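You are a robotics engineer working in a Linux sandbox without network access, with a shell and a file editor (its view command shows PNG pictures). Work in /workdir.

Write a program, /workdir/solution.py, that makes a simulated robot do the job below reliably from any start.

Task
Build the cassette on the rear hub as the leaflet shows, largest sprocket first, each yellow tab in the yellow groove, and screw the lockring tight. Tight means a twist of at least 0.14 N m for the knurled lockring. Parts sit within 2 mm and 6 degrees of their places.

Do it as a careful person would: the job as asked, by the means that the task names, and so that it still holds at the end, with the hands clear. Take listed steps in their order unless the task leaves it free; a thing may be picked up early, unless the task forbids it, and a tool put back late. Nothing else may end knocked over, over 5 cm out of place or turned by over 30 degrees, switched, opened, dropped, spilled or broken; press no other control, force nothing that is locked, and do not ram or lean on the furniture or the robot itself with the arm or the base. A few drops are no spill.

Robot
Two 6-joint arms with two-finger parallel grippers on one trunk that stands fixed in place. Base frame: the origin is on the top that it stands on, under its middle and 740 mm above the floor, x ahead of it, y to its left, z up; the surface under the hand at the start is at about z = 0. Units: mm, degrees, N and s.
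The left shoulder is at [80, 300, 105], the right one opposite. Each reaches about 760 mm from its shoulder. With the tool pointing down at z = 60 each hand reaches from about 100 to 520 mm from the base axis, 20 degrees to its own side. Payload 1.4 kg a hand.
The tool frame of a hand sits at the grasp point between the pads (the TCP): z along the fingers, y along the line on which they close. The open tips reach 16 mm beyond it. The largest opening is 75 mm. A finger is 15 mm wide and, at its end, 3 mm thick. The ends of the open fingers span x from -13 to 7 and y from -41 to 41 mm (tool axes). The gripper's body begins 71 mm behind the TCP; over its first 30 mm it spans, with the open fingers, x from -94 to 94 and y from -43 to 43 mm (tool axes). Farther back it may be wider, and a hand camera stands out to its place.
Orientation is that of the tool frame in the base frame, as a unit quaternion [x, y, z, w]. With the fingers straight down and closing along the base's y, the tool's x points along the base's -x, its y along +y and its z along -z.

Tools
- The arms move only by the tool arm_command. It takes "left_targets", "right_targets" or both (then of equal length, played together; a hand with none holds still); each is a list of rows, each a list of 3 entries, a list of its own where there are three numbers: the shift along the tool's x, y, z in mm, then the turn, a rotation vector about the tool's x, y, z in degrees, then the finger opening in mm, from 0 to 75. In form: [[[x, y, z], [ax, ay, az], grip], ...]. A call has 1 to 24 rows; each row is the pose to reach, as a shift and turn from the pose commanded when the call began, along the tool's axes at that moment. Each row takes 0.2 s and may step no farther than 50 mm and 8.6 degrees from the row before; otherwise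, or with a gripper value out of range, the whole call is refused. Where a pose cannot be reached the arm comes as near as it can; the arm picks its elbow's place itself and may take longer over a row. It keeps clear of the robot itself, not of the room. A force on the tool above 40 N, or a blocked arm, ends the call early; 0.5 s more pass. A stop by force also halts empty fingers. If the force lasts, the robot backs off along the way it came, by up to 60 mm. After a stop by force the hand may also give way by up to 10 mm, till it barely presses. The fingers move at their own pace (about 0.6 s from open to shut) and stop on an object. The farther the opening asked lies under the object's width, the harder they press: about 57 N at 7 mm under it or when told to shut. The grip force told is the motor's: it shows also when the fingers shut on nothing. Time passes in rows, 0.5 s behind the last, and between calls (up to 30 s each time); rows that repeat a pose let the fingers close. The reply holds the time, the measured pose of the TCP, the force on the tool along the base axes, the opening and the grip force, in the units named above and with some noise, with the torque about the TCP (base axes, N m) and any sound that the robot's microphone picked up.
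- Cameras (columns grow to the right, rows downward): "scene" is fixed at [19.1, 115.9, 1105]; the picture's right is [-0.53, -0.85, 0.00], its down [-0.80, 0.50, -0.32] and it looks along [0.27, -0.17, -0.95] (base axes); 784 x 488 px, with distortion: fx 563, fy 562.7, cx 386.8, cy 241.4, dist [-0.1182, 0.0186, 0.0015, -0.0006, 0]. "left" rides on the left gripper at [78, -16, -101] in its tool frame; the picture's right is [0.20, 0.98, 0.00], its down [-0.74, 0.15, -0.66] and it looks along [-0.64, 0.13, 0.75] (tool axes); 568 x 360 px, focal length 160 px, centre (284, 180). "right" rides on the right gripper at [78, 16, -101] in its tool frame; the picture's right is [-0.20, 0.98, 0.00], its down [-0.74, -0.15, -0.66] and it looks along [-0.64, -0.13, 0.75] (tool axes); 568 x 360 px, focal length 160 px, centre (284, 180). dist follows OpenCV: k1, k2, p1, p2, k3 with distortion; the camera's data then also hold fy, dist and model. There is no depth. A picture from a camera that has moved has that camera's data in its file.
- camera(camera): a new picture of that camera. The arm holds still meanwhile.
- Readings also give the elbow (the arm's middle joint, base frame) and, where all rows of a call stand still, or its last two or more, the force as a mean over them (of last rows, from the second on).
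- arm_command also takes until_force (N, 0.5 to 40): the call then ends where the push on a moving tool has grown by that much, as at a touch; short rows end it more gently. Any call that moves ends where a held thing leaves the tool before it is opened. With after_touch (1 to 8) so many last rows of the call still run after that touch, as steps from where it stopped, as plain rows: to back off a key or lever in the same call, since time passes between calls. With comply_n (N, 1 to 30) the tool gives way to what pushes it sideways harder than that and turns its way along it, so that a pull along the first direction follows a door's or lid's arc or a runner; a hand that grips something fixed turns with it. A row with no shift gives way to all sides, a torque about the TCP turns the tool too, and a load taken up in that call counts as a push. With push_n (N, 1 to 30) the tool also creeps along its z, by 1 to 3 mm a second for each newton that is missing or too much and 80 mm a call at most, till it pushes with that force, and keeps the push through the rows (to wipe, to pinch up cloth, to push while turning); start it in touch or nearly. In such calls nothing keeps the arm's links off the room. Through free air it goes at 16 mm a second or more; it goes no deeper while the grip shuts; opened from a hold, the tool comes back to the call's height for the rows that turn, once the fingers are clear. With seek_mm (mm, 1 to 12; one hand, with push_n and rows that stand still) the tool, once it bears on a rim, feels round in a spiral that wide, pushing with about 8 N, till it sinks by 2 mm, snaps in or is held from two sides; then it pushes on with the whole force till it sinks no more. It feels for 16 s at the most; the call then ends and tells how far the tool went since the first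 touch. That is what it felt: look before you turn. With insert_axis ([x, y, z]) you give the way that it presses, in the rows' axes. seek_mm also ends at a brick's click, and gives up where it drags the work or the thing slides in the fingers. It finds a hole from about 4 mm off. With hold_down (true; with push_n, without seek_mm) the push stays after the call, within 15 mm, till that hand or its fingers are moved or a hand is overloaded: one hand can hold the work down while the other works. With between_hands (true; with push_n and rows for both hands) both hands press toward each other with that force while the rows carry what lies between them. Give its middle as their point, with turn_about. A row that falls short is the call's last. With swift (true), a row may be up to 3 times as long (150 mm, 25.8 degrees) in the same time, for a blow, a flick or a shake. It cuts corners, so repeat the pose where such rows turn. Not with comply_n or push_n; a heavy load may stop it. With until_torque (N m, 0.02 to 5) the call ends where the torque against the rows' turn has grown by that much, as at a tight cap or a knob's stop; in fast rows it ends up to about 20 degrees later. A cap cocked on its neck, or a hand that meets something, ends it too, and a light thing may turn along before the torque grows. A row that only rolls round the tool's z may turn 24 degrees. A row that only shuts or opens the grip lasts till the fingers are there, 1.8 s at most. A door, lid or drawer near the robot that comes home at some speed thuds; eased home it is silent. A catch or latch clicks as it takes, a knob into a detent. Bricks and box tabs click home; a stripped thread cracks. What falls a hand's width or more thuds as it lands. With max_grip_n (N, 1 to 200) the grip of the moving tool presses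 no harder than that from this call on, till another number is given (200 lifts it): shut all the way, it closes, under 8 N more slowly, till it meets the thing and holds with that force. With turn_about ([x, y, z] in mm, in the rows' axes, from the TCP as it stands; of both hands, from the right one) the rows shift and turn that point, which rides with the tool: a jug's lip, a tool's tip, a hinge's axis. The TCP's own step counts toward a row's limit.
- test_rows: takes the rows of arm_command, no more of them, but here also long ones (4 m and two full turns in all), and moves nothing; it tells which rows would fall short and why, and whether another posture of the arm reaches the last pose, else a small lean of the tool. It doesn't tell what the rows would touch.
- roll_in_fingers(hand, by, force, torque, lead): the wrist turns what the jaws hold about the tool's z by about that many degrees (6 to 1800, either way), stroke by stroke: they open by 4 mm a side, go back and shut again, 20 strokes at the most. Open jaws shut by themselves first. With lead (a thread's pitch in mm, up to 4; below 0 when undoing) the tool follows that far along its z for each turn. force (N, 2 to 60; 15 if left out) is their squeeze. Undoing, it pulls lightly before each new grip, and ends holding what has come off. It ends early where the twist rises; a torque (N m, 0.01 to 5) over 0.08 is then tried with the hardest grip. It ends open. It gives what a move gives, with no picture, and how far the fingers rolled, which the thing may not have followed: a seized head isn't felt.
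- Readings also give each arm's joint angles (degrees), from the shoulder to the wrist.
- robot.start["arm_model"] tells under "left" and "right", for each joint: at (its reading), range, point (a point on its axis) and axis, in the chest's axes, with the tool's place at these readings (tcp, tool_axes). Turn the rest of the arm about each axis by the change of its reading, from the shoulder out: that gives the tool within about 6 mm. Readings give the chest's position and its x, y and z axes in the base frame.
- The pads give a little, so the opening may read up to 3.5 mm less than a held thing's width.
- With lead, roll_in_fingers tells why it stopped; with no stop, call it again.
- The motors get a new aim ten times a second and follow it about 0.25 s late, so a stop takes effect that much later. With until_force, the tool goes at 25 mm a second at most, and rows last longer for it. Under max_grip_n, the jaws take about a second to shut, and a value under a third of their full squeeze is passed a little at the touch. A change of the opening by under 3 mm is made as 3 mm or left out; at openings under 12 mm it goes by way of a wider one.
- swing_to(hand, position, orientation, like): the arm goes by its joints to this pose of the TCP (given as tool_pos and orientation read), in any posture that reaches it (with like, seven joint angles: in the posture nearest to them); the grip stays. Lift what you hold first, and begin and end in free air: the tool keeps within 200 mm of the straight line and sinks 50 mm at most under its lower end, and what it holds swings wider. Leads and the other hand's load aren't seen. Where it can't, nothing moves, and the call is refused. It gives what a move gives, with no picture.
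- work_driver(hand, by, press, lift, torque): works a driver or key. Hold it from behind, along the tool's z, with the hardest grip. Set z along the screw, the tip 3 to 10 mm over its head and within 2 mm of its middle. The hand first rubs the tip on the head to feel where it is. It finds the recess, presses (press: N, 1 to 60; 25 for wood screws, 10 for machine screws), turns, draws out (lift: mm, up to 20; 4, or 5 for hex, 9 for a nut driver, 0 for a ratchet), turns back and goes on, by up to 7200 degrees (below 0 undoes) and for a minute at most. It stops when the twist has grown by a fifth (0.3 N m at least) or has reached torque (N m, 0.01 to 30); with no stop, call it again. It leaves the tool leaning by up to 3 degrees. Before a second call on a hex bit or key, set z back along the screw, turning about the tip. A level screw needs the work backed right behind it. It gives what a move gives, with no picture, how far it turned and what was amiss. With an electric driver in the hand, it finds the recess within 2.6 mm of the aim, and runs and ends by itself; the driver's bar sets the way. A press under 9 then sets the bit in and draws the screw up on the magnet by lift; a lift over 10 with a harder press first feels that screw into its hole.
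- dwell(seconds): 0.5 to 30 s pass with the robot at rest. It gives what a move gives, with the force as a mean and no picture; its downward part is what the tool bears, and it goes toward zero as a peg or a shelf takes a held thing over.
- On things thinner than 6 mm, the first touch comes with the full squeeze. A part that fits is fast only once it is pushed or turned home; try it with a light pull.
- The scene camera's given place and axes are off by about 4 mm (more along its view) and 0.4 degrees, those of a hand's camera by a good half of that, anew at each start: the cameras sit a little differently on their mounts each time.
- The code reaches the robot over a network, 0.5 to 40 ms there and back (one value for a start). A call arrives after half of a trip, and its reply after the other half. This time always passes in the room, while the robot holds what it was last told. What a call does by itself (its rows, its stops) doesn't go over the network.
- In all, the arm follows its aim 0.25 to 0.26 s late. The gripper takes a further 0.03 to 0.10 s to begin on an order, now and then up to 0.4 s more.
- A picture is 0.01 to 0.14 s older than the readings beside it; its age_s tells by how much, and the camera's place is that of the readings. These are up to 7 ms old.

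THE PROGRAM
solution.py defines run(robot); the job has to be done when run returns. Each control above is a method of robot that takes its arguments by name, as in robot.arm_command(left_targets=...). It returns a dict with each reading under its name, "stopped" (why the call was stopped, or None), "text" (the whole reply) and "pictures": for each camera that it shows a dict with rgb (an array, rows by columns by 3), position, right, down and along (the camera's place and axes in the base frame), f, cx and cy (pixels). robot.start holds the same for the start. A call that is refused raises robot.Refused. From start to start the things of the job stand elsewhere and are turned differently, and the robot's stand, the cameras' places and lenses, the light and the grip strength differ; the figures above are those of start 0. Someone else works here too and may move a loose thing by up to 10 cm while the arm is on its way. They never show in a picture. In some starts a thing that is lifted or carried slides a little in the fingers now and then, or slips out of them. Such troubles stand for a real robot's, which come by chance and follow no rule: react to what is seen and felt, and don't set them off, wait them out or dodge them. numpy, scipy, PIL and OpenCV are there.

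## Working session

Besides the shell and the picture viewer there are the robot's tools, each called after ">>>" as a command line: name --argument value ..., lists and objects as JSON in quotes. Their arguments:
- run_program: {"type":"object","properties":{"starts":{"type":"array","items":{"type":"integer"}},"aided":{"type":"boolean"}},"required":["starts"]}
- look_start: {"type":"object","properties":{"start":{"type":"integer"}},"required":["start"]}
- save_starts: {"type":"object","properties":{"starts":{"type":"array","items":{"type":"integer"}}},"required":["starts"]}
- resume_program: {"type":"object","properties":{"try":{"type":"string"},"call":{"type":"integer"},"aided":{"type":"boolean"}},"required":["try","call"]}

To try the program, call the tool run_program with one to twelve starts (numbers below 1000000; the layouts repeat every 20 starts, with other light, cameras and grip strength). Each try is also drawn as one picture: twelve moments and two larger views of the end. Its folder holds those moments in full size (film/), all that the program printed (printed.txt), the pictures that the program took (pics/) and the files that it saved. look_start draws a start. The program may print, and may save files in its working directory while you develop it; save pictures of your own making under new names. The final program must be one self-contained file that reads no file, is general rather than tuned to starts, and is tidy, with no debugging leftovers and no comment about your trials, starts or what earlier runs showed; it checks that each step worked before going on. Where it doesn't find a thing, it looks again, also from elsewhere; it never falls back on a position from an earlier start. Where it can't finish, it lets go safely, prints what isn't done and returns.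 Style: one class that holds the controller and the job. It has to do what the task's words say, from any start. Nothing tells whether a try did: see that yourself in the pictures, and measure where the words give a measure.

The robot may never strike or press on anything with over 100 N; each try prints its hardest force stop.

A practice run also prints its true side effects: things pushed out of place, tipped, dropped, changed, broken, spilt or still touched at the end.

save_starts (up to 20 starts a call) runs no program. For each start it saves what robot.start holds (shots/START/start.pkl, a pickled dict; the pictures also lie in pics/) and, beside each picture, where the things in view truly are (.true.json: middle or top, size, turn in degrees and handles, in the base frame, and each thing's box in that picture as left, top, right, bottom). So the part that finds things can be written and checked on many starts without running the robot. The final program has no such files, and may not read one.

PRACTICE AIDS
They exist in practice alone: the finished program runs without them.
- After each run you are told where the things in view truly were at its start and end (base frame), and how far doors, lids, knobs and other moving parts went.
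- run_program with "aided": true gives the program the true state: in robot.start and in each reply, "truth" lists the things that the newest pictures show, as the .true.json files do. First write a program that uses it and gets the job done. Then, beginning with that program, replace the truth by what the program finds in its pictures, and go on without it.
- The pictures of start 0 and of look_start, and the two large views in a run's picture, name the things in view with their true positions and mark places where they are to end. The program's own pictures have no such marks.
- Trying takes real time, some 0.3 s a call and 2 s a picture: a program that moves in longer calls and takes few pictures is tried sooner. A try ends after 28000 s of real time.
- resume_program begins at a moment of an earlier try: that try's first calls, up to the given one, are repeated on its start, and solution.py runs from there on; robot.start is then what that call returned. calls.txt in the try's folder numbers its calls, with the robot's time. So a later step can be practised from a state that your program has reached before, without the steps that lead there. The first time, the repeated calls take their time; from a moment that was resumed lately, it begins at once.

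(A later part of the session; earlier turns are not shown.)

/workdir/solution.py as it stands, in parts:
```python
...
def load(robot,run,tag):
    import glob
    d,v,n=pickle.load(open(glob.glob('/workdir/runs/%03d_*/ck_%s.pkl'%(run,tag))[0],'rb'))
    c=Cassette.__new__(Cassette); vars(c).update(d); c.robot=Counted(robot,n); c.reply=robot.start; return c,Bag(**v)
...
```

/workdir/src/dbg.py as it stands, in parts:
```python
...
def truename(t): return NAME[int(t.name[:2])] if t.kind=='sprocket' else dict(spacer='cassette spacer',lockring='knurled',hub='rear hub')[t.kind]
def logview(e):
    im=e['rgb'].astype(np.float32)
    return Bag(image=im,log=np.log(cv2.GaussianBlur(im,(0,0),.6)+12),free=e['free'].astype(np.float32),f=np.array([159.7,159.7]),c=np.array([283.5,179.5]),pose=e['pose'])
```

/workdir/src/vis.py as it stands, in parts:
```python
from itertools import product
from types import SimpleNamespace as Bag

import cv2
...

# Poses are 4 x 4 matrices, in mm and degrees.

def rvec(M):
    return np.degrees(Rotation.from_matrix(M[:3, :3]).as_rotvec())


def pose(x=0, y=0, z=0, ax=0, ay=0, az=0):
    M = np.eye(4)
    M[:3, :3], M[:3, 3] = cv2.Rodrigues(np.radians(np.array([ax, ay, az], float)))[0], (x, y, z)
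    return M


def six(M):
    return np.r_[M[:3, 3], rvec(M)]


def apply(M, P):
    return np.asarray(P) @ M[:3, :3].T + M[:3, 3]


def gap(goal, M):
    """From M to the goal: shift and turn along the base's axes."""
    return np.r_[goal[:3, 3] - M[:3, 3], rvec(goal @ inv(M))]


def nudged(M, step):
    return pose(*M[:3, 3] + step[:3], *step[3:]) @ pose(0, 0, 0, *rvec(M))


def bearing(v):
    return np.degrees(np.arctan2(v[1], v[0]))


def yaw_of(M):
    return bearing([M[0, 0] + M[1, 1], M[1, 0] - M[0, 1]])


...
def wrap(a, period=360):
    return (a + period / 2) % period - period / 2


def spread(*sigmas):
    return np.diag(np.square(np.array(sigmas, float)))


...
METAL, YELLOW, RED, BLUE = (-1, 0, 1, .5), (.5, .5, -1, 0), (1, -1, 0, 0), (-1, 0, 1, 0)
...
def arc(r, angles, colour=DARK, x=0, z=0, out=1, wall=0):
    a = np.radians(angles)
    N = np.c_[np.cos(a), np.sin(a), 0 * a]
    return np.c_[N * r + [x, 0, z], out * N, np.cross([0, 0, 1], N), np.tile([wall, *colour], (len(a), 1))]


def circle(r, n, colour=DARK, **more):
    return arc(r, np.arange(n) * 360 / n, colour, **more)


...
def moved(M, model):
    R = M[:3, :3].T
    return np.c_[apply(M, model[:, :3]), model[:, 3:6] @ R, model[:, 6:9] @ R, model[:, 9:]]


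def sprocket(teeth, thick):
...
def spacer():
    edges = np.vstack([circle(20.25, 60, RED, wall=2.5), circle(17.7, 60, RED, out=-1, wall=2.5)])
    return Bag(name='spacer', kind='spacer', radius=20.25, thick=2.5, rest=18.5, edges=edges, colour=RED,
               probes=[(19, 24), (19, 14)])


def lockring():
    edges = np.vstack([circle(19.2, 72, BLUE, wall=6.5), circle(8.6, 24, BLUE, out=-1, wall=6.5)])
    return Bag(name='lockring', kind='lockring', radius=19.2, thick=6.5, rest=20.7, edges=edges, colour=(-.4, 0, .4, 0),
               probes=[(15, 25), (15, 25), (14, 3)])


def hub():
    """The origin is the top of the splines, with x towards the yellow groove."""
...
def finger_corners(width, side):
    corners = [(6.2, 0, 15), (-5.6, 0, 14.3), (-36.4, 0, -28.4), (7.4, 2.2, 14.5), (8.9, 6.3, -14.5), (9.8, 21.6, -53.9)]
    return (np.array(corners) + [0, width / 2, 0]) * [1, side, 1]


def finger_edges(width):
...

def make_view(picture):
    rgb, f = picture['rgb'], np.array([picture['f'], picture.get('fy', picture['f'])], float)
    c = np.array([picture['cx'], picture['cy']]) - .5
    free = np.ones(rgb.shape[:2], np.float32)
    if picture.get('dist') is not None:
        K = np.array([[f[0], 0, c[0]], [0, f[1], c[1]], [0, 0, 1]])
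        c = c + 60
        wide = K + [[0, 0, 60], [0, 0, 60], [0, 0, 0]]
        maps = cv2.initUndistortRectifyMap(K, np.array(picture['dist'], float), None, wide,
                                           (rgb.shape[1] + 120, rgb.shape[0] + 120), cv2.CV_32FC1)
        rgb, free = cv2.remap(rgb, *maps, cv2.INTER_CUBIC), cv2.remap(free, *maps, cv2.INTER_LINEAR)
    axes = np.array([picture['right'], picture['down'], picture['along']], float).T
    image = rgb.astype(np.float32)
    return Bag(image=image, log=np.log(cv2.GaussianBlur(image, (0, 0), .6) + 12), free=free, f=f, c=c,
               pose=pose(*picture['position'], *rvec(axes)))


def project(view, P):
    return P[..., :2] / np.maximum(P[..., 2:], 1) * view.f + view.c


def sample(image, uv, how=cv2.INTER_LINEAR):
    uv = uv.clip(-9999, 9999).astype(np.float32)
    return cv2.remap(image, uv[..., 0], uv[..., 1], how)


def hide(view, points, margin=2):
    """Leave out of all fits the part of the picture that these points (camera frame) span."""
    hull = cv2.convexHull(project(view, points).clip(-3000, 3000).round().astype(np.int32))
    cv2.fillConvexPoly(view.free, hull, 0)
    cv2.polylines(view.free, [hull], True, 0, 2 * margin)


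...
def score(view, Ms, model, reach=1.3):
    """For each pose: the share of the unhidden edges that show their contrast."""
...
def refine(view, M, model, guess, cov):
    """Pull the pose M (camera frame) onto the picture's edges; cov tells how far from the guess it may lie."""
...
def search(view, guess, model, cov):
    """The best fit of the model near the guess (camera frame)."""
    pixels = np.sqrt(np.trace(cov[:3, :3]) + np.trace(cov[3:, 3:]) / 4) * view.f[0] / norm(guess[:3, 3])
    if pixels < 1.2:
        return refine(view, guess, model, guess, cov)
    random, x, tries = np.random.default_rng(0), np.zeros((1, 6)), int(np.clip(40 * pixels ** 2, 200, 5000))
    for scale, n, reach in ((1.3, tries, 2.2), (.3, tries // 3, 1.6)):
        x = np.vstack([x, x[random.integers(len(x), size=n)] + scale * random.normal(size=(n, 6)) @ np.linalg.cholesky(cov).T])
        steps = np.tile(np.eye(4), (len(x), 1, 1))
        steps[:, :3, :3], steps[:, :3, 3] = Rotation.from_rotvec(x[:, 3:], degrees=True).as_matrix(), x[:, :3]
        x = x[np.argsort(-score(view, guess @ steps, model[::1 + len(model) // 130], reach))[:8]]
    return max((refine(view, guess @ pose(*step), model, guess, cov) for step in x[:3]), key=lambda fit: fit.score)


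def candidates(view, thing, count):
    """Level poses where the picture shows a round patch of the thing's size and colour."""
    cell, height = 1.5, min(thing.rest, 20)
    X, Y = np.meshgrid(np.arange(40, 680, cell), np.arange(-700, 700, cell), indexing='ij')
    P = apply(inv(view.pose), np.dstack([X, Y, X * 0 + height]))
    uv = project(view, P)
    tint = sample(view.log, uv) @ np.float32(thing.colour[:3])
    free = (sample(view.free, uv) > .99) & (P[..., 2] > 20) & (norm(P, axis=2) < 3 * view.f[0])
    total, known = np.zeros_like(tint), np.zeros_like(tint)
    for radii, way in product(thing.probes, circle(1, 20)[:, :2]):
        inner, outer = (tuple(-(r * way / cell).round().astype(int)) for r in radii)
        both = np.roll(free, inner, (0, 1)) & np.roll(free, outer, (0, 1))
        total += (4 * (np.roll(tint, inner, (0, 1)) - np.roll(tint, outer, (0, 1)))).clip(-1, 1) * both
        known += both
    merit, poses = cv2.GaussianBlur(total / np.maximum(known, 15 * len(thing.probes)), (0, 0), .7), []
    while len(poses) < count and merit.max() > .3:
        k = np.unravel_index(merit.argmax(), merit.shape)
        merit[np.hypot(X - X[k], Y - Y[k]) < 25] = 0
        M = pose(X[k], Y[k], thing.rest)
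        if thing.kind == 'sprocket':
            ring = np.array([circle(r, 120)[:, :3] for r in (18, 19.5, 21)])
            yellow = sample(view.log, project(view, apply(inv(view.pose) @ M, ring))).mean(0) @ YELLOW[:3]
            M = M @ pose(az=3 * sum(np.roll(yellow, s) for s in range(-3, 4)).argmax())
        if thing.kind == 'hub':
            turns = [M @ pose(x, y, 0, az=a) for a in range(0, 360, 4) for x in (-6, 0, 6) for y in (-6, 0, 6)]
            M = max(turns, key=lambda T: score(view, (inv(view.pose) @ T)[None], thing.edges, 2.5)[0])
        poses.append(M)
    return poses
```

View /workdir/shots/13/pics/000_scene.png

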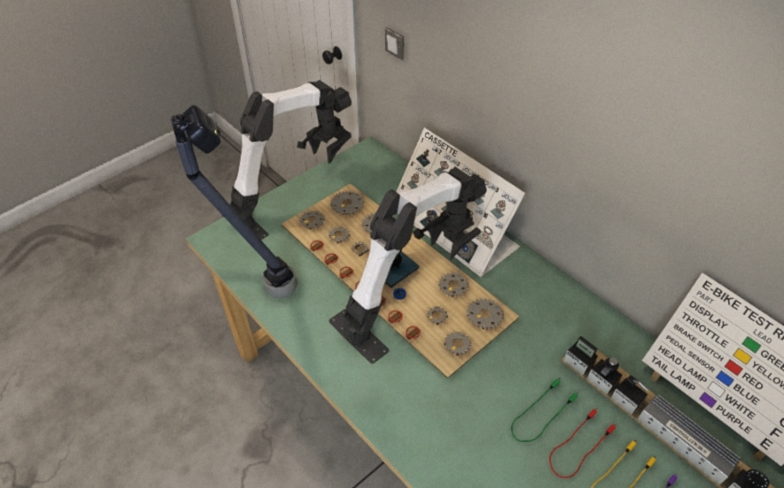

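```bash
cd /workdir; python - <<'E'
s=open('src/vis.py').read()
a=s.index("def make_view"); b=s.index("def project")
s=s[:a]+'''def make_view(picture):
    image = picture['rgb'].astype(np.float32)
    axes = np.array([picture['right'], picture['down'], picture['along']], float).T
    return Bag(image=image, log=np.log(cv2.GaussianBlur(image, (0, 0), .6) + 12), free=np.ones(image.shape[:2], np.float32),
               f=picture['f'], c=np.array([picture['cx'], picture['cy']]) - .5, pose=pose(*picture['position'], *rvec(axes)))


'''+s[b:]
s=s.replace("view.f[0]","view.f").replace("(norm(P, axis=2) < 3 * view.f)","(norm(P, axis=2) < (600 if thing.kind == 'hub' else 330))")
open('src/vis.py','w').write(s)
s=open('src/dbg.py').read().replace("f=np.array([159.7,159.7])","f=159.7"); open('src/dbg.py','w').write(s)
E
cat > src/job.py <<'E'


# The arms.

JOINTS = [0, 1, 3, 4, 5, 6]
FRICTION = (.3, .75, .55, .42, .38, .42)  # degrees by which a moving joint trails its aim
SCATTER = .16  # degrees by which a moved joint misses
TIP = pose(6.8, 0, 15)  # the fingers' lowest corner when the hand leans back
BODY = np.array([(x, y, z) for x in (-94, -45, 0, 45, 94) for y in (-50, 0, 50) for z in (-71, -120)])
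BOARD, CRUISE = 9, 185  # heights of the board, and of the fingertips on their way
SHOULDER = -35.7  # where the first sprocket lies, from the top of the splines


def forward(arm, q, part=np.eye(4)):
    """The pose of the tool (or of a part in it) at the joint angles q, and its change per degree of each joint."""
    M, axes, points = np.eye(4), [], []
    for axis, point, angle in zip(arm.axes, arm.points, q - arm.rest):
        axes.append(M[:3, :3] @ axis)
        points.append(apply(M, point))
        turn = pose(0, 0, 0, *axis * angle)
        turn[:3, 3] = point - turn[:3, :3] @ point
        M = M @ turn
    M = M @ arm.flange @ part
    return M, np.vstack([np.radians(np.cross(axes, M[:3, 3] - np.array(points))).T, np.array(axes).T])


def solve(arm, goal, q, margin=2, offset=0):
    """Joint angles for a pose of the tool, and by how much they miss it. Out of reach, the hand leans further."""
    weight, low, high = np.array([1, 1, 1, .7, .7, .7]), arm.limits[:, 0] + margin, arm.limits[:, 1] - margin
    for _ in range(30):
        M, J = forward(arm, q + offset, TIP)
        miss, J = gap(goal @ TIP, M) * weight, J * weight[:, None]
        step = np.linalg.solve(J.T @ J + .001 * np.eye(6), J.T @ miss)
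        J = J * ~((q <= low) & (step < 0) | (q >= high) & (step > 0))
        step = np.linalg.solve(J.T @ J + .001 * np.eye(6), J.T @ miss)
        before, q = q, np.clip(q + step / max(1, abs(step).max() / 20), low, high)
        if abs(q - before).max() < .01:
            break
    return q, norm(miss)


def between(A, B, t):
    M = A @ pose(0, 0, 0, *rvec(inv(A) @ B) * t)
    M[:3, 3] = A[:3, 3] + (B[:3, 3] - A[:3, 3]) * t
    return M


def chain(keys, step, turn):
    """Poses along the straight lines from key to key."""
    poses = []
    for A, B in zip(keys, keys[1:]):
        way = gap(B, A)
        n = int(max(norm(way[:3]) / step, norm(way[3:]) / turn)) + 1
        poses += [between(A, B, k / n) for k in range(1, n + 1)]
    return poses


def hand(lean, x=0, y=0, z=0):
    """The tool's pose with the fingertips at this place, the camera towards +x and the hand leaning that way."""
    return pose(x, y, z, ay=lean) @ pose(ax=180) @ inv(TIP)


def raised(M, height):
    return pose(z=max(0, height - (M @ TIP)[2, 3])) @ M


class Trouble(Exception):
    """A step did not work and cannot be mended."""


class Cassette:
    def __init__(self, robot):
        self.robot, self.hub, self.parts, self.stack = robot, hub(), [], []
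        for teeth in range(28, 14, -2):
            self.parts += [sprocket(teeth, 1.8), spacer()]
        self.parts += [sprocket(14, 1.8), sprocket(12, 4.3), lockring()]
        self.things = [self.hub] + self.parts
        self.arms = [self.make_arm(side, robot.start) for side in ('left', 'right')]
        for k, item in enumerate(self.arms + self.things):
            item.slot, item.M = slice(6 * k, 6 * k + 6), None
        self.doubt = np.zeros((6 * k + 6, 6 * k + 6))
        for arm in self.arms:
            self.loosen(arm, 1, 1.5, 1.5, 2, 2, 2)

    # Moving.

    def make_arm(self, side, start):
        model, chest = start['arm_model'][side], pose(*start['chest position'])
        axes = np.array(model['axis'])[JOINTS]
        arm = Bag(side=side, axes=axes / norm(axes, axis=1)[:, None], points=apply(chest, model['point'])[JOINTS],
                  rest=np.array(model['at'])[JOINTS], limits=np.array(model['range'])[JOINTS],
                  flange=chest @ pose(*model['tcp'], *rvec(np.array(model['tool_axes']).T)), offset=np.zeros(6), grip=75,
                  held=None, lag=np.c_[np.zeros(6), FRICTION], lag_doubt=np.tile(spread(.3, .15), (6, 1, 1)))
        self.read(arm, start)
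        arm.aim = arm.q
        view = make_view(start['pictures'][side])
        tool = inv(view.pose) @ self.tool(arm)
        arm.mount = inv(search(view, tool, finger_edges(arm.width), spread(4, 4, 4, .3, .3, .3)).M)
        return arm

    def read(self, arm, reply):
        side = arm.side
        told = pose(*reply[side + '_tool_pos'], *Rotation.from_quat(reply[side + '_orientation']).as_rotvec(degrees=True))
        arm.q = solve(arm, told, np.array(reply[side + '_joint angles'])[JOINTS], -5)[0]
        arm.width, arm.torque = reply[side + '_width'], np.array(reply[side + '_wrist_torque'])

    def tool(self, arm):
        """Where the tool is believed to be."""
        return forward(arm, arm.q + arm.offset)[0]

    def command(self, arm, aims, **options):
        origin, before = inv(forward(arm, arm.aim)[0]), arm.q
        rows = [six(origin @ forward(arm, aim)[0]).tolist() for aim in aims]
        reply = self.robot.arm_command(**{arm.side + '_targets': [[row[:3], row[3:], arm.grip] for row in rows]}, **options)
        self.read(arm, reply)
        arm.aim = arm.q if reply['stopped'] else aims[-1]
        travel = abs(arm.q - before)
        self.loosen(arm, *.01 + .04 * travel + np.minimum(travel, [.3, 0, 0, 0, .15, .15]))
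        arm.lag_doubt += spread(.025 + .008 * travel.max(), .01 + .004 * travel.max())
        if reply['stopped']:
            arm.lag[:, 0], arm.lag_doubt[:, 0, 0] = 0, .5
        return reply

    def play(self, arm, path, free=True, **options):
        """Follow a list of joint angles; False if stopped. A moving joint is led by what its friction holds it back,
        and a still one is aimed at the middle of its friction, where it stays put."""
        aims, mark, way = [arm.aim], arm.q, np.zeros(6)
        for q in path:
            moving = abs(q - mark) > .02
            way, mark = np.where(moving, np.sign(q - mark), way), np.where(moving, q, mark)
            aim = np.clip(q + arm.lag[:, 0] + arm.lag[:, 1] * way, arm.limits[:, 0] + .5, arm.limits[:, 1] - .5)
            step = gap(forward(arm, aim)[0], forward(arm, aims[-1])[0])
            aims += list(np.linspace(aims[-1], aim, int(max(norm(step[:3]) / 42, norm(step[3:]) / 7.5)) + 2)[1:])
        for k in range(1, len(aims), 24):
            if self.command(arm, aims[k:k + 24], **options)['stopped']:
                return False
        for j in np.flatnonzero(way * free):
            h = np.array([1, way[j]])
            gain = arm.lag_doubt[j] @ h / (h @ arm.lag_doubt[j] @ h + SCATTER ** 2)
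            arm.lag[j] += gain * (q[j] - arm.q[j])
            arm.lag_doubt[j] -= np.outer(gain, h @ arm.lag_doubt[j])
        return True

    def follow(self, arm, goals, **options):
        path = [arm.q]
        for goal in goals:
            path.append(solve(arm, goal, path[-1], offset=arm.offset)[0])
        return self.play(arm, path[1:], **options)

    def go(self, arm, *goals, step=30, **options):
        """Move the tool along straight lines, easing off at the end."""
        poses = chain([self.tool(arm), *goals], step, 6)
        if step > 6:
            poses[-1:] = [between(([self.tool(arm)] + poses)[-2], poses[-1], t) for t in (.65, .9, 1)]
        return self.follow(arm, poses, **options)

    def travel(self, arm, goal):
        """Move the tool over the hub's height to the goal."""
        here = self.tool(arm)
        direct = all(self.clearance(M) > 40 for M in chain([here, goal], 20, 10)) and not arm.held
        low = max((here @ TIP)[2, 3], (goal @ TIP)[2, 3], 60)
        return self.go(arm, *(raised(M, low if direct else CRUISE) for M in (here, goal)), goal)

    def settle(self, arm, goal, part, within, tries=8):
        """Bring a part (pose in the tool) within these bounds of the goal, by those joints that are worth their scatter."""
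        axes = np.kron(np.eye(2), goal[:3, :3].T) / np.array(within)[:, None]
        for _ in range(tries):
            M, J = forward(arm, arm.q + arm.offset, part)
            miss, J = axes @ gap(goal, M), axes @ J
            best, step = .8 * miss @ miss, None
            for use in product((0, 1), repeat=6):
                K = J * use
                x = np.linalg.solve(K.T @ K + .05 * np.eye(6), K.T @ miss)
                cost = norm(miss - K @ x) ** 2 + norm(.45 * SCATTER * K) ** 2
                if cost < best:
                    best, step = cost, x
            if norm(miss) < 1.2 or step is None or abs(step).max() > 5:
                break
            self.play(arm, [arm.q + step])

    def jaws(self, arm, opening, force=200):
        arm.grip = float(np.clip(opening, 0, 75))
        self.command(arm, [arm.aim] * (8 if opening == 0 else 4), max_grip_n=force)

    def post(self, arm, x, y, z, lean=10):
        return pose(x, y, az=bearing(arm.points[0, :2] - (x, y))) @ hand(lean, z=z)

    def park(self, arm):
        goal = self.post(arm, arm.points[0, 0] + 170, arm.points[0, 1] * 1.35, CRUISE)
        if norm(gap(goal, self.tool(arm))[:3]) > 40:
            self.travel(arm, goal)

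    def clearance(self, tool):
        """How far the hand keeps from the hub and its sprockets."""
        points = apply(tool, np.vstack([BODY, finger_corners(60, 1), finger_corners(60, -1)]))
        if self.hub.M is None:
            return points[:, 2].min() - 130
        x, y, z = apply(inv(self.hub.M), points).T
        return np.maximum(np.hypot(x, y) - 60, z - 9).min()

    # Seeing. One Kalman filter holds the joints' unknown offsets and the poses of all things.

    def loosen(self, item, *sigmas):
        self.doubt[item.slot, item.slot] += spread(*sigmas)

    def put(self, thing, M, *sigmas, like=None):
        """Believe that the thing is at M, either on its own or fixed to another thing."""
        thing.M = M
        self.doubt[thing.slot] = self.doubt[like.slot] if like else 0
        self.doubt[:, thing.slot] = self.doubt[:, like.slot] if like else 0
        self.loosen(thing, *sigmas)

    def in_sight(self, view, thing):
        """The thing's edges that neither the hub nor what is on it hides."""
        rows, eye = thing.edges, view.pose[:3, 3]
        if thing is self.hub:
            flanks = bearing(apply(inv(thing.M), eye)) + np.r_[45:131:12, -45:-131:-12]
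            rows = np.vstack([rows] + [arc(29.5, flanks, z=z, wall=2.2) for z in (-41.4, -94.1)])
        if self.hub.M is None:
            return rows
        points, eye = apply(inv(self.hub.M) @ thing.M, rows[:, :3]), apply(inv(self.hub.M), eye)
        seen = np.ones(len(rows), bool)
        discs = [(17, z - 3) for z in range(-120, 4, 4)] + [(29.5, -44), (29.5, -97)]
        for r, z in discs + [(part.radius, part.seat) for part in self.stack if part is not thing]:
            t = ((z - points[:, 2]) / (eye[2] - points[:, 2]))[:, None]
            inside = norm(points[:, :2] * (1 - t) + t * eye[:2], axis=1) < r + 1
            seen &= ~inside | (points[:, 2] > z - .5) | (r == 17) & (rows[:, 12] == YELLOW[2]) & (thing is self.hub)
        return rows[seen]

    def worth(self, view, thing):
        """About how much the picture can tell of the thing."""
        P = apply(inv(view.pose) @ thing.M, self.in_sight(view, thing)[:, :3])
        if len(P) < 20 or (view.pose[2, 3] - thing.M[2, 3]) < .3 * norm(P, axis=1).min():
            return 0
        free = (sample(view.free, project(view, P)[None])[0] > .99) & (P[:, 2] > 20)
        return (free * (100 / norm(P, axis=1)) ** 2).sum() * (free.sum() > .3 * len(thing.edges))

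    def locate(self, arm, view, thing, start=None, least=.5):
        """Fit the thing in the picture and correct all beliefs by it; None if it is not where it should be."""
        guess, edges = inv(view.pose) @ thing.M, self.in_sight(view, thing)
        H = np.zeros((6, len(self.doubt)))
        H[:, arm.slot], H[:, thing.slot] = -forward(arm, arm.q + arm.offset, inv(self.tool(arm)) @ thing.M)[1], np.eye(6)
        H = np.kron(np.eye(2), thing.M[:3, :3].T) @ H
        ray = np.r_[inv(guess)[:3, 3], 0, 0, 0]
        S = H @ self.doubt @ H.T + .003 ** 2 * np.outer(ray, ray) + spread(*[.001 * norm(ray)] * 3, .2, .2, .2)
        fit = search(view, guess, edges, S) if start is None else refine(view, start, edges, guess, S)
        self.note('fit', thing, fit)
        if fit.score < least or fit.surprise > 40:
            return None
        gain = self.doubt @ H.T @ inv(S)
        self.doubt -= gain @ (S - fit.cov) @ gain.T
        for _ in range(1 + (norm(fit.step) > 3)):
            change = gain @ six(inv(thing.M) @ view.pose @ fit.M)
            for item in self.arms:
                item.offset = item.offset + change[item.slot]
            for item in self.things:
                item.M = None if item.M is None else nudged(item.M, change[item.slot])
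            view.pose = self.tool(arm) @ arm.mount
        return fit

    def look(self, arm, target=None):
        """Take a picture and fit what the hand holds, the target and the best landmarks."""
        view = make_view(self.robot.camera(camera=arm.side)['pictures'][arm.side])
        view.pose, view.found, camera = self.tool(arm) @ arm.mount, [], inv(arm.mount)
        for s in (-1, 1):
            hide(view, apply(camera, finger_corners(arm.width, s)))
        hide(view, apply(camera, [(x, y, z) for x in (-35, 25) for y in (-65, 65) for z in (-55, -110)]))
        self.note('picture', arm, view)
        if arm.held:
            self.see_held(arm, view)
        worth = {id(thing): self.worth(view, thing) for thing in self.things if thing.M is not None}
        marks = [thing for thing in self.things if worth.get(id(thing), 0) > 12 and thing not in self.stack]
        marks = sorted(marks, key=lambda thing: -worth[id(thing)] * (1 if thing.kind == 'sprocket' else .4))[:6]
        for thing in marks + [target] * (target is not None and not any(target is thing for thing in marks)):
            if self.locate(arm, view, thing):
                view.found.append(thing)
        self.note('looked', arm, view)
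        return view

    def see_held(self, arm, view):
        """Find the held part between the fingers, also if it has slid."""
        guess, edges = inv(arm.mount) @ arm.taken, arm.held.edges
        fit = search(view, guess, edges, spread(.25, .4, .25, 1, 2, 1.5))
        slid = search(view, guess, edges, spread(3, 2, 3, 3, 6, 6))
        self.note('held', arm.held, fit, slid)
        if slid.score > fit.score + .12:
            fit, arm.taken = slid, arm.mount @ slid.M
        arm.hold, view.hold_score = arm.mount @ fit.M, fit.score
        hide(view, apply(fit.M, circle(arm.held.radius + 1, 24)[:, :3]))

    def spot(self, arm, view):
        """Search the whole picture for the things whose place is not known."""
        for _ in range(3):
            found = []
            for thing in {thing.name: thing for thing in self.things if thing.M is None and thing is not arm.held}.values():
                for M in candidates(view, thing, 7 if thing.kind == 'spacer' else 3):
                    guess = inv(view.pose) @ M
                    ray = np.r_[inv(guess)[:3, 3], 0, 0, 0]
                    loose = 1 if view.found else 3
                    fit = search(view, guess, thing.edges, spread(2, 2, 1, loose, loose, 4) + (.01 * loose) ** 2 * np.outer(ray, ray))
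                    outer = score(view, fit.M[None], thing.edges[:len(thing.edges) // 2], 1)[0]
                    self.note('candidate', thing, M, fit, outer)
                    found.append((min(fit.score, outer) - .15 * (thing.kind != 'sprocket'), thing.name, M, fit))
            count, anchored = len(view.found), bool(view.found)
            for merit, name, M, fit in sorted(found, key=lambda entry: -entry[0]):
                thing = next((thing for thing in self.things if thing.name == name and thing.M is None and thing is not arm.held), None)
                if merit < .5 or thing is None or any(other.M is not None and norm(other.M[:2, 3] - M[:2, 3]) < .8 * max(
                        other.radius, thing.radius) for other in self.things):
                    continue
                self.put(thing, pose(*M[:3, 3], az=yaw_of(view.pose @ fit.M)), 50, 50, .15, .1, .1, 20)
                if self.locate(arm, view, thing, fit.M):
                    view.found.append(thing)
                    if not anchored:
                        break
                else:
                    thing.M = None
            if anchored or len(view.found) == count:
                break

    def survey(self, wanted):
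        """Look from one place after another until all these things are found."""
        for arm in self.arms:
            self.spot(arm, self.look(arm))
        for x, y in product((250, 370, 180), (300, -300, 100, -100, 450, -450)):
            if all(thing.M is not None for thing in wanted):
                return True
            arm = self.arms[y < 0]
            goal = self.post(arm, x, y, 70)
            self.park(self.arms[y > 0])
            self.travel(arm, goal if self.clearance(goal) > 25 else raised(goal, CRUISE))
            self.spot(arm, self.look(arm))
        return all(thing.M is not None for thing in wanted)

    # Handling.

    def plan(self, part):
        """The arm and grip that reach both the part and the hub with the least lean."""
        plans, wide = [], part.radius > 36
        depth = {'lockring': 6, 'spacer': 5.5}.get(part.kind, part.thick + (2 if wide else 3 if part.thick < 4 else .7))
        depth = min(depth, part.M[2, 3] - BOARD - .5)
        tilt = 6.5 if wide else 0 if part.kind == 'lockring' else 10 if part.thick < 4 else 7
        for arm, turn, side in product(self.arms, (0, -15, 15, -30, 30), (1, -1) if wide else (0,)):
            to_part, to_hub = (bearing(arm.points[0] - thing.M[:3, 3]) for thing in (part, self.hub))
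            if part.kind == 'sprocket':
                yaw = wrap(to_hub - yaw_of(self.hub.M))
                yaw += wrap(to_part - yaw_of(part.M) - yaw) / 2 + turn
                source, top = part.M @ pose(az=yaw), self.hub.M @ pose(az=yaw)
                if wide and abs(wrap(yaw + 90 * side)) < 45:
                    continue
            else:
                yaw = to_part + turn
                if part.kind == 'spacer':
                    yaw -= wrap(yaw - yaw_of(self.hub.M), 180) - np.clip(wrap(yaw - yaw_of(self.hub.M), 180), -30, 30)
                source = part.M @ pose(az=yaw - yaw_of(part.M))
                top = self.hub.M @ pose(az=to_hub - yaw_of(self.hub.M))
            for lean in range(14, 40, 3):
                h, slope = depth - part.thick / 2, np.tan(np.radians(lean))
                grip = hand(lean, (min(h / slope, 11.5) - h * slope) / 2, side * (part.radius + 16) / 2, -depth)
                plan = Bag(arm=arm, top=top @ pose(az=-90 * side), tilt=tilt, wide=wide, below=depth - part.thick, lean=lean,
                           frame=inv(part.M) @ source @ pose(az=-90 * side), grip=inv(part.M) @ source @ grip,
                           width=part.radius - 16 if wide else 2 * part.radius, cost=lean + .1 * abs(turn))
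                over = plan.top @ pose(z=12, ay=tilt) @ pose(az=90 * side) @ grip
                if all(solve(arm, goal, arm.rest, 6)[1] < .5 for goal in (source @ grip, over)) and self.has_room(part, plan):
                    plans.append(plan)
                    break
        return min(plans, key=lambda plan: plan.cost, default=None)

    def has_room(self, part, plan):
        tool = part.M @ plan.grip
        tips = apply(tool, [(x, y * (plan.width / 2 + 10), 15) for x in (-8, 8) for y in (-1, 1)])
        others = [other for other in self.parts if other is not part and other.M is not None and other not in self.stack]
        return self.clearance(tool) > 5 and all(norm(tips[:, :2] - other.M[:2, 3], axis=1).min() > other.radius + 2 for other in others)

    def pick(self, part, plan):
        arm = plan.arm
        self.park(self.arms[arm is self.arms[0]])
        arm.grip = min(75, plan.width + 13)
        self.travel(arm, pose(z=50) @ part.M @ plan.grip)
        for height in (12, 0):
            if not any(part is thing for thing in self.look(arm, part).found):
                return False
            self.go(arm, pose(z=height) @ part.M @ plan.grip, step=20 if height else 4)
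        self.settle(arm, part.M, inv(plan.grip), (1, 1, .4, 1, 1, 2))
        self.jaws(arm, 0)
        self.loosen(part, 1.5, 1.5, .25, .7, .7, 2)
        view = self.look(arm, part)
        self.note('gripped', part, plan)
        arm.held, arm.taken, part.M = part, inv(self.tool(arm)) @ part.M, None
        arm.hold = arm.taken
        self.go(arm, pose(z=15) @ self.tool(arm), step=5)
        return True

    def mount(self, part, plan):
        """Hook the tipped part's bore over the splines, pull it against them and let it down."""
        arm, turn = plan.arm, inv(self.hub.M) @ plan.top if part.kind != 'sprocket' else plan.frame

        def tool(out, z, tilt):
            return self.hub.M @ pose(az=yaw_of(turn)) @ pose(out, 0, z, ay=tilt) @ pose(z=part.thick) @ inv(arm.hold @ plan.frame)

        def where():
            return six(inv(self.hub.M @ pose(az=yaw_of(turn))) @ self.tool(arm) @ arm.hold @ plan.frame @ pose(z=-part.thick))

        self.travel(arm, tool(0, 32, plan.tilt))
        self.look(arm, self.hub)
        self.go(arm, tool(2, 14, plan.tilt), tool(2, 6, plan.tilt), step=6)
        self.look(arm, self.hub)
        self.settle(arm, tool(2, 5, plan.tilt) @ arm.hold @ plan.frame, arm.hold @ plan.frame, (1, .5, 1.5, 1.2, 1.2, 1))
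        self.note('start', part, where())
        if plan.wide:
            keys = (2, 5, plan.tilt), (2, -1, plan.tilt), (-6, -1, plan.tilt)
        else:
            keys = (2, 5, plan.tilt), (2, -2, plan.tilt), (-4, -4, plan.tilt), (-4, -7, 0), (0, -10, 0)
        self.follow(arm, chain([tool(*key) for key in keys], 1.3, 2), free=False)
        self.note('pulled', part, where())
        self.look(arm, self.hub)
        self.note('hooked', part, where())
        if not plan.wide and where()[2] < -2:
            floor = part.seat - part.thick + plan.below
            if floor < where()[2] - 3:
                self.go(arm, tool(0, floor + 1, 0), step=4, free=False)
        self.jaws(arm, arm.width + 9)
        arm.held = None
        self.go(arm, raised(self.tool(arm), self.hub.M[2, 3] + 22), step=8)
        self.look(arm, self.hub)
        self.note('released', part, plan)

    def build(self):
        self.survey(self.things)
        for part in self.parts[:-1]:
            part.seat = (self.stack[-1].seat if self.stack else SHOULDER) + part.thick
            if part.kind == 'spacer':
                seat, spacers = part.seat, [other for other in self.parts if other.kind == 'spacer' and other not in self.stack]
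                part = min(spacers, key=lambda other: -other.M[1, 3] if other.M is not None else 1e9)
                part.seat = seat
            plan = self.plan(part)
            self.note('plan', part, plan)
            if not self.pick(part, plan):
                raise Trouble('pick')
            self.mount(part, plan)
            self.stack.append(part)

    def note(self, *what):
        pass
E
python - <<'E'
s=open('/workdir/src/vis.py').read()
s=s.replace("from types import SimpleNamespace as Bag\n","").replace("# Poses are 4 x 4","""
class Bag:
    def __init__(self, **fields):
        vars(self).update(fields)


# Poses are 4 x 4""")
open('/workdir/src/vis.py','w').write(s)
E
cat > src/dev.py <<'E'

class Counted:
    def __init__(s,r,n=0): s.r=r; s.n=n; s.start=r.start; s.Refused=r.Refused; s.last=r.start; s.truth={}; s.calls=[]
    def __getattr__(s,k):
        f=getattr(s.r,k)
        def g(**kw):
            s.n+=1
            if s.n>4000: raise RuntimeError('too many calls')
            r=f(**kw)
            if k!='camera':
                s.last=r
                if r['stopped']: print('  STOP',s.n,r['stopped'])
            t=r.get('truth')
            if t: s.truth=t
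            return r
        return g
def flat(x): return ' '.join('%.1f'%v for v in np.ravel(x))
class Dev(Cassette):
    verbose=0
    def __init__(s,robot):
        s.log=[]; s.moves=[]; s.fits=[]; super().__init__(robot)
    def true(s,t):
        T=s.robot.truth; T=T.get('things',[]) if isinstance(T,dict) else T
        T=[x for x in T if x['name'].startswith(truename(t))]
        if t.kind=='spacer' or t.kind=='lockring': T=sorted(T,key=lambda x:-x['centre'][2])[:1]
        return [(x['centre'],x['yaw'],x['tilt']) for x in T]
    def command(s,arm,aims,**o):
        q=arm.q; r=super().command(arm,aims,**o); s.moves.append((s.robot.n,arm.side,q,np.array(aims),arm.q,arm.width,r[arm.side+'_ft_force'],arm.torque)); return r
    def note(s,what,a,*m):
        n=s.robot.n
        if what=='picture':
            s.fits=[]; v=m[0]
            s.log.append(dict(n=n,tag='',side=a.side,rgb=v.image.astype(np.uint8),free=v.free>.5,pose0=v.pose,q=a.q,offset0=a.offset,mount=a.mount,width=a.width,truth=s.robot.truth,fits=s.fits))
        elif what=='looked':
            s.log[-1].update(pose=m[0].pose,offset=a.offset,held=a.held and a.held.name,hold=a.held and a.hold,taken=a.held and a.taken,things=[(t.name,t.M) for t in s.things],stack=[(t.name,t.seat) for t in s.stack],doubt=np.sqrt(np.diag(s.doubt)))
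            if s.verbose: print('  look',n,len(s.log)-1,a.side[0],flat(gap(m[0].pose,s.log[-1]['pose0'])),'|',*['%s %.2f/%.0f'%(k[:3],f['score'],f['surprise']) for k,f in s.fits])
        elif what=='fit': s.fits.append((a.name,{k:v for k,v in vars(m[0]).items()}))
        elif what=='held':
            s.fits.append(('held',vars(m[0]))); s.fits.append(('slid',vars(m[1])))
        elif what=='candidate':
            if s.verbose>1 and m[1].score>.45: print('   cand',a.name[:3],flat(m[0][:2,3]),'%.2f %.2f'%(m[1].score,m[2]))
        elif what=='plan':
            p=m[0]; print('#',n,a.name,p and (p.arm.side,p.lean,round(yaw_of(p.top))),flat(a.M[:3,3])); s.save('%d'%len(s.stack))
        elif what=='gripped':
            p=m[0]; s.log[-1]['tag']='grip '+a.name[:3]; print(' gripped w%.1f/%.1f'%(p.arm.width,p.width),flat(six(inv(a.M@p.grip@TIP)@s.tool(p.arm)@TIP)),end=';')
        elif what=='released': s.log[-1]['tag']='rel '+a.name[:3]; print(' released',len(s.log)-1,s.true(a),'want %.1f'%(140.8+a.seat-a.thick/2))
        else: print(' '+what,*[flat(x) if isinstance(x,np.ndarray) else x for x in m],end=';')
    def dump(s):
        for e in s.log:
            if e['rgb'].ndim==3: e['rgb']=cv2.imencode('.png',e['rgb'])[1]; e['free']=np.packbits(e['free'])
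        pickle.dump(dict(log=s.log,moves=s.moves,arms=[{k:v for k,v in vars(a).items() if k!='held'} for a in s.arms]),open('log.pkl','wb'))
    def save(s,tag):
        d={k:x for k,x in vars(s).items() if k not in('robot','log','moves','fits')}
        class P(pickle.Pickler):
            def persistent_id(_,o):
                if isinstance(o,Bag):
                    if id(o) not in ids: ids[id(o)]=len(bags); bags.append(o)
                    return ids[id(o)]
        ids={};bags=[]
        with open('ck_%s.pkl'%tag,'wb') as f:
            P(f).dump((d,s.robot.n)); k=0
            while k<len(bags): P(f).dump(vars(bags[k])); k+=1
def resume(robot,run,tag,start='*'):
    bags={}
    class U(pickle.Unpickler):
        def persistent_load(_,k): return bags.setdefault(k,Bag())
    with open(glob.glob('/workdir/runs/%03d_start%s/ck_%s.pkl'%(run,start,tag))[0],'rb') as f:
        d,n=U(f).load(); k=0
        while k<len(bags): vars(bags[k]).update(U(f).load()); k+=1
    c=Dev.__new__(Dev); vars(c).update(d); c.robot=Counted(robot,n); c.log=[]; c.moves=[]; c.fits=[]; return c
def loadlog(run,start='*'):
    D=pickle.load(open(glob.glob('/workdir/runs/%03d_start%s/log.pkl'%(run,start))[0],'rb'))
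    for e in D['log']: e['rgb']=cv2.imdecode(e['rgb'],1); e['free']=np.unpackbits(e['free']).reshape(360,568)
    return D
E
cat > mk.sh <<'E'
cd /workdir; cat src/vis.py src/job.py src/dbg.py src/dev.py > tmp/lib3.py; cat tmp/lib3.py src/$1.py > solution.py; python -c "import ast;ast.parse(open('solution.py').read())"
E
cat > src/y1.py <<'E'
def run(robot):
    c=Dev(Counted(robot)); c.verbose=2
    try:
        t=time.process_time(); print(c.survey(c.things),time.process_time()-t)
        for t in c.things: print(t.name,t.M is not None and flat(six(t.M)),flat(np.sqrt(np.diag(c.doubt))[t.slot]))
        for t in c.parts:
            t0=time.process_time(); p=t.M is not None and c.plan(t); print(t.name,p and (p.arm.side,p.lean,round(yaw_of(p.top))),round(time.process_time()-t0,1))
    finally: c.dump()
E
sh mk.sh y1
cat > tmp/o1.py <<'E'
import sys; sys.path.insert(0,'tmp')
from lib3 import *
class R:
    Refused=Exception
    def __init__(s,k): s.start=pickle.load(open('shots/%d/start.pkl'%k,'rb'))
    def camera(s,camera): return s.start
for k in map(int,sys.argv[1].split(',')):
    c=Dev(Counted(R(k))); c.verbose=int(sys.argv[2]); t0=time.time()
    for a in c.arms: c.spot(a,c.look(a))
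    print(k,round(time.time()-t0,1),[flat(a.offset) for a in c.arms],*['%s(%s)'%(t.name[:3],flat([*t.M[:2,3],yaw_of(t.M)])) for t in c.things if t.M is not None])
E
python tmp/o1.py 0 2;  python tmp/o1.py 1,2,3,13,18 0
```

```text
  look 1 0 l 0.0 0.0 0.0 0.0 -0.0 -0.0 |
   cand 28- 421.0 189.5 0.87 0.71
   cand 28- 425.5 48.5 0.52 0.36
   cand 26- 421.0 188.0 0.62 0.43
   cand 26- 433.0 48.5 0.66 0.53
   cand 24- 431.5 48.5 0.83 0.69
   cand 22- 430.0 53.0 0.62 0.46
   cand 26- 427.0 180.5 0.52 0.34
   cand 26- 442.0 38.0 0.65 0.51
   cand 24- 440.5 39.5 0.60 0.68
   cand 22- 440.5 41.0 0.47 0.38
  look 2 1 r 0.0 0.0 0.0 -0.0 -0.0 -0.0 |
   cand hub 353.5 -134.5 0.97 0.90
   cand hub 350.5 -113.5 0.57 0.67
   cand hub 385.0 -133.0 0.81 0.94
   cand 26- 431.5 -457.0 0.83 0.67
   cand 26- 440.5 -316.0 0.54 0.33
   cand 22- 442.0 -316.0 0.86 0.68
   cand 20- 295.0 -467.5 0.48 0.51
   cand 20- 442.0 -316.0 0.57 0.33
   cand 18- 298.0 -469.0 0.93 0.89
   cand 16- 293.5 -469.0 0.55 0.36
   cand 16- 322.0 -362.5 0.62 0.41
   cand 14- 322.0 -361.0 0.95 0.93
   cand 12- 323.5 -361.0 0.51 0.51
   cand loc 332.5 -269.5 1.00 1.00
   cand hub 341.5 -133.0 0.96 0.95
   cand hub 344.5 -107.5 0.46 0.57
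   cand 26- 416.5 -448.0 0.83 0.67
   cand 22- 427.0 -310.0 0.86 0.68
   cand 20- 425.5 -311.5 0.47 0.37
   cand 18- 286.0 -463.0 0.93 0.89
   cand 16- 281.5 -463.0 0.52 0.28
   cand 16- 310.0 -358.0 0.48 0.30
   cand 12- 311.5 -356.5 0.53 0.53
   cand loc 320.5 -265.0 1.00 1.00
0 7.3 ['-0.0 0.3 0.0 -1.1 -1.7 -0.0', '-0.0 0.3 0.5 1.9 -1.5 -0.0'] hub(340.2 -130.0 89.5) 28-(428.4 181.0 -171.6) 26-(414.8 -446.1 165.5) 24-(440.1 35.6 -159.3) 22-(425.9 -308.8 -163.5) 18-(282.5 -461.4 -168.7) 14-(308.5 -354.9 163.3) loc(318.6 -263.0 3.8)
1 7.1 ['-0.0 0.2 0.1 -0.2 -0.8 -0.1', '-0.0 0.3 0.1 -1.0 1.6 -0.0'] hub(347.8 -40.9 -179.1) 28-(423.2 282.8 -173.0) 24-(430.6 138.6 -176.1) 20-(284.9 300.5 43.9) 18-(298.8 -371.3 -167.5) 16-(307.5 185.8 15.1) 14-(322.5 -265.3 164.7)
2 6.8 ['0.0 0.2 0.0 -0.8 0.4 0.1', '0.0 0.1 0.2 1.0 1.0 0.1'] hub(348.0 26.3 -91.3) 28-(428.2 335.9 -172.9) 26-(422.1 -301.4 164.7) 24-(435.7 191.7 -175.9) 22-(435.4 -164.0 -164.4) 20-(289.3 352.9 -9.9) 18-(289.3 -315.1 50.7) 16-(312.3 238.6 38.0) 14-(316.7 -209.3 162.6) 12-(320.9 146.8 -51.1)
3 8.0 ['-0.0 0.3 0.1 -0.3 -2.6 0.1', '0.0 0.3 0.6 2.7 2.9 -0.1'] hub(340.7 -138.5 88.1) 28-(416.7 177.7 -176.1) 26-(408.0 -457.8 163.9) 24-(416.5 32.6 -179.0) 22-(422.6 -320.4 -165.0) 18-(274.8 -469.6 -170.0) 14-(303.4 -363.7 162.0) loc(328.1 -256.3 -1.2)
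13 7.0 ['0.0 0.3 -0.4 -4.0 -0.8 -0.2', '-0.0 0.0 -0.2 -1.7 0.4 -0.5'] hub(303.7 -183.6 -178.8) 28-(379.8 136.9 -176.8) 26-(388.4 -499.9 167.3) 24-(386.2 -13.1 -159.2) 22-(395.7 -361.9 -161.9) 14-(279.0 -412.4 87.8)
18 6.6 ['0.0 0.2 0.2 0.3 0.6 0.0', '-0.0 0.2 -0.3 -3.0 0.5 -0.0'] 28-(371.7 288.3 -173.9) 26-(390.1 -349.5 165.5) 24-(377.0 143.9 -176.8) 22-(401.2 -212.3 -163.5) loc(552.1 -173.8 0.0)
```

```bash
cd /workdir; python - <<'E'
s=open('src/vis.py').read()
a=s.index("def candidates")
s=s[:a]+'''def tab_angle(view, M):
    """At which angle the sprocket at M (camera frame) shows its yellow tab, or None."""
    uv = project(view, apply(M, [circle(r, 180)[:, :3] for r in (18.3, 19.3)]))
    yellow = sample(view.log, uv).mean(0) @ YELLOW[:3]
    free = sample(view.free, uv).min(0) > .99
    yellow = np.where(free, yellow - np.median(yellow[free]), np.nan) if free.any() else free * np.nan
    bump = np.nan_to_num(sum(np.roll(yellow, k) * (1 if abs(k) < 5 else -.6) for k in range(-10, 11)) / 9)
    return wrap(2 * bump.argmax()) if bump.max() > .2 else None


def candidates(view, thing, count, far):
    """Level poses, nearer than x = far, where the picture shows a round patch of the thing's size and colour."""
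    cell, height = 1.5, min(thing.rest, 20)
    X, Y = np.meshgrid(np.arange(40, 640, cell), view.pose[1, 3] + np.arange(-400, 400, cell), indexing='ij')
    P = apply(inv(view.pose), np.dstack([X, Y, X * 0 + height]))
    uv = project(view, P)
    tint = sample(view.log, uv) @ np.float32(thing.colour[:3])
    free = (sample(view.free, uv) > .99) & (P[..., 2] > 20) & (norm(P, axis=2) < (600 if thing.kind == 'hub' else 330))
    total, known = np.zeros_like(tint), np.zeros_like(tint)
    for radii, way in product(thing.probes, circle(1, 20)[:, :2]):
        inner, outer = (tuple(-(r * way / cell).round().astype(int)) for r in radii)
        both = np.roll(free, inner, (0, 1)) & np.roll(free, outer, (0, 1))
        total += (4 * (np.roll(tint, inner, (0, 1)) - np.roll(tint, outer, (0, 1)))).clip(-1, 1) * both
        known += both
    merit, poses = cv2.GaussianBlur(total / np.maximum(known, 15 * len(thing.probes)), (0, 0), .7) * (X < far), []
    while len(poses) < count and merit.max() > .3:
        k = np.unravel_index(merit.argmax(), merit.shape)
        merit[np.hypot(X - X[k], Y - Y[k]) < 25] = 0
        poses.append(pose(X[k], Y[k], thing.rest))
    return poses


def identify(view, thing, M, loose):
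    """Fit the thing at a candidate's place; the score is low unless its outline and its yellow mark agree too."""
    guess = inv(view.pose) @ M
    ray = np.r_[inv(guess)[:3, 3], 0, 0, 0]
    if thing.kind == 'hub':
        plate = thing.edges[thing.edges[:, 10] < 0]
        guess = max((guess @ pose(x, y, az=a) for x, y, a in product(*[range(-12, 13, 6)] * 2, range(0, 90, 4))),
                    key=lambda T: score(view, T[None], plate, 3)[0])
        guess = search(view, guess @ pose(z=-121), moved(pose(z=121), plate), spread(4, 4, 6, 3, 3, 3)).M @ pose(z=121)
        fits = [search(view, guess @ pose(az=a), thing.edges, spread(3, 3, 3, 1, 1, 1)) for a in range(0, 360, 90)]
        for fit in fits:
            fit.score = min(fit.score, score(view, fit.M[None], thing.edges[len(plate):])[0] + .1)
        return max(fits, key=lambda fit: fit.score)
    if thing.kind == 'sprocket':
        guess = guess @ pose(az=tab_angle(view, guess) or 0)
        ray = np.r_[inv(guess)[:3, 3], 0, 0, 0]
    fit = search(view, guess, thing.edges, spread(2, 2, loose, loose, loose, 2.5) + 1e-4 * np.outer(ray, ray))
    fit.score = min(fit.score, score(view, fit.M[None], thing.edges[:len(thing.edges) // 2], 1)[0])
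    if thing.kind == 'sprocket':
        angle = tab_angle(view, fit.M)
        fit.score *= angle is not None and abs(angle) < 6
    else:
        fit.score -= .12
    return fit
'''
open('src/vis.py','w').write(s)
s=open('src/job.py').read()
a=s.index("    def spot("); b=s.index("    # Handling.")
s=s[:a]+'''    def spot(self, arm, view, things):
        """Search the whole picture for those of these things whose place is not known."""
        found, lost = [], [thing for thing in things if thing.M is None and thing is not arm.held]
        for thing in {thing.name: thing for thing in lost}.values():
            far = 550 if thing is self.hub else self.hub.M[0, 3] + 150 - thing.radius
            for M in candidates(view, thing, 7 if thing.kind == 'spacer' else 3, far):
                found.append((thing.name, identify(view, thing, M, 1 if view.found else 3)))
                self.note('candidate', thing, M, found[-1][1], 0)
        for name, fit in sorted(found, key=lambda entry: -entry[1].score):
            thing, M = next((thing for thing in lost if thing.name == name and thing.M is None), None), view.pose @ fit.M
            if thing and fit.score > .52 and all(other.M is None or norm(other.M[:2, 3] - M[:2, 3]) > .8 * max(other.radius, thing.radius)
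                                                 for other in self.things):
                self.put(thing, pose(*M[:2, 3], thing.rest, az=yaw_of(M)), 50, 50, .15, .1, .1, 20)
                if self.locate(arm, view, thing, fit.M):
                    view.found.append(thing)
                else:
                    thing.M = None

    def survey(self, wanted, places, height):
        """Look from one place after another until all these things are found."""
        for x, y in places:
            if all(thing.M is not None for thing in wanted):
                break
            arm, other = self.arms[::1 if y > 0 else -1]
            goal = self.post(arm, x, y, height)
            self.park(other)
            self.jaws(arm, 75)
            self.travel(arm, goal if self.clearance(goal) > 25 else raised(goal, CRUISE))
            self.spot(arm, self.look(arm), wanted)
        return all(thing.M is not None for thing in wanted)

    def find_all(self):
        if not self.survey([self.hub], product((300, 230, 370), (-130, 130, -10, -280, 280)), CRUISE):
            raise Trouble('the hub was not found')
        x, y = self.hub.M[:2, 3]
        self.survey(self.parts, [(x + dx, y + dy) for dx in (-100, 10) for dy in (-260, -130, 130, 260)], 80)

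'''+s[b:]
s=s.replace("""            self.loosen(arm, 1, 1.5, 1.5, 2, 2, 2)
""","""            joints = inv(forward(arm, arm.q)[1])
            self.doubt[arm.slot, arm.slot] = joints @ spread(5, 5, 5, 3, 3, 3) @ joints.T
""")
s=s.replace("def post(self, arm, x, y, z, lean=10)","def post(self, arm, x, y, z, lean=0)")
s=s.replace("""        worth = {id(thing): self.worth(view, thing) for thing in self.things if thing.M is not None}
        marks = [thing for thing in self.things if worth.get(id(thing), 0) > 12 and thing not in self.stack]
        marks = sorted(marks, key=lambda thing: -worth[id(thing)] * (1 if thing.kind == 'sprocket' else .4))[:6]
        for thing in marks + [target] * (target is not None and not any(target is thing for thing in marks)):
""","""        worth = {thing: self.worth(view, thing) * (.4 if thing.kind == 'spacer' else 1) for thing in self.things if thing.M is not None}
        marks = sorted((thing for thing in worth if worth[thing] > 6), key=worth.get, reverse=True)[:6]
        for thing in marks + [target] * (target not in marks + [None]):
""")
s=s.replace("not any(part is thing for thing in self.look(arm, part).found)","part not in self.look(arm, part).found")
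s=s.replace("self.survey(self.things)","self.find_all()")
open('src/job.py','w').write(s)
E
sed -i 's/print(c.survey(c.things),/print(c.find_all(),/' src/y1.py; sh mk.sh y1
```

```text
(no output)
```

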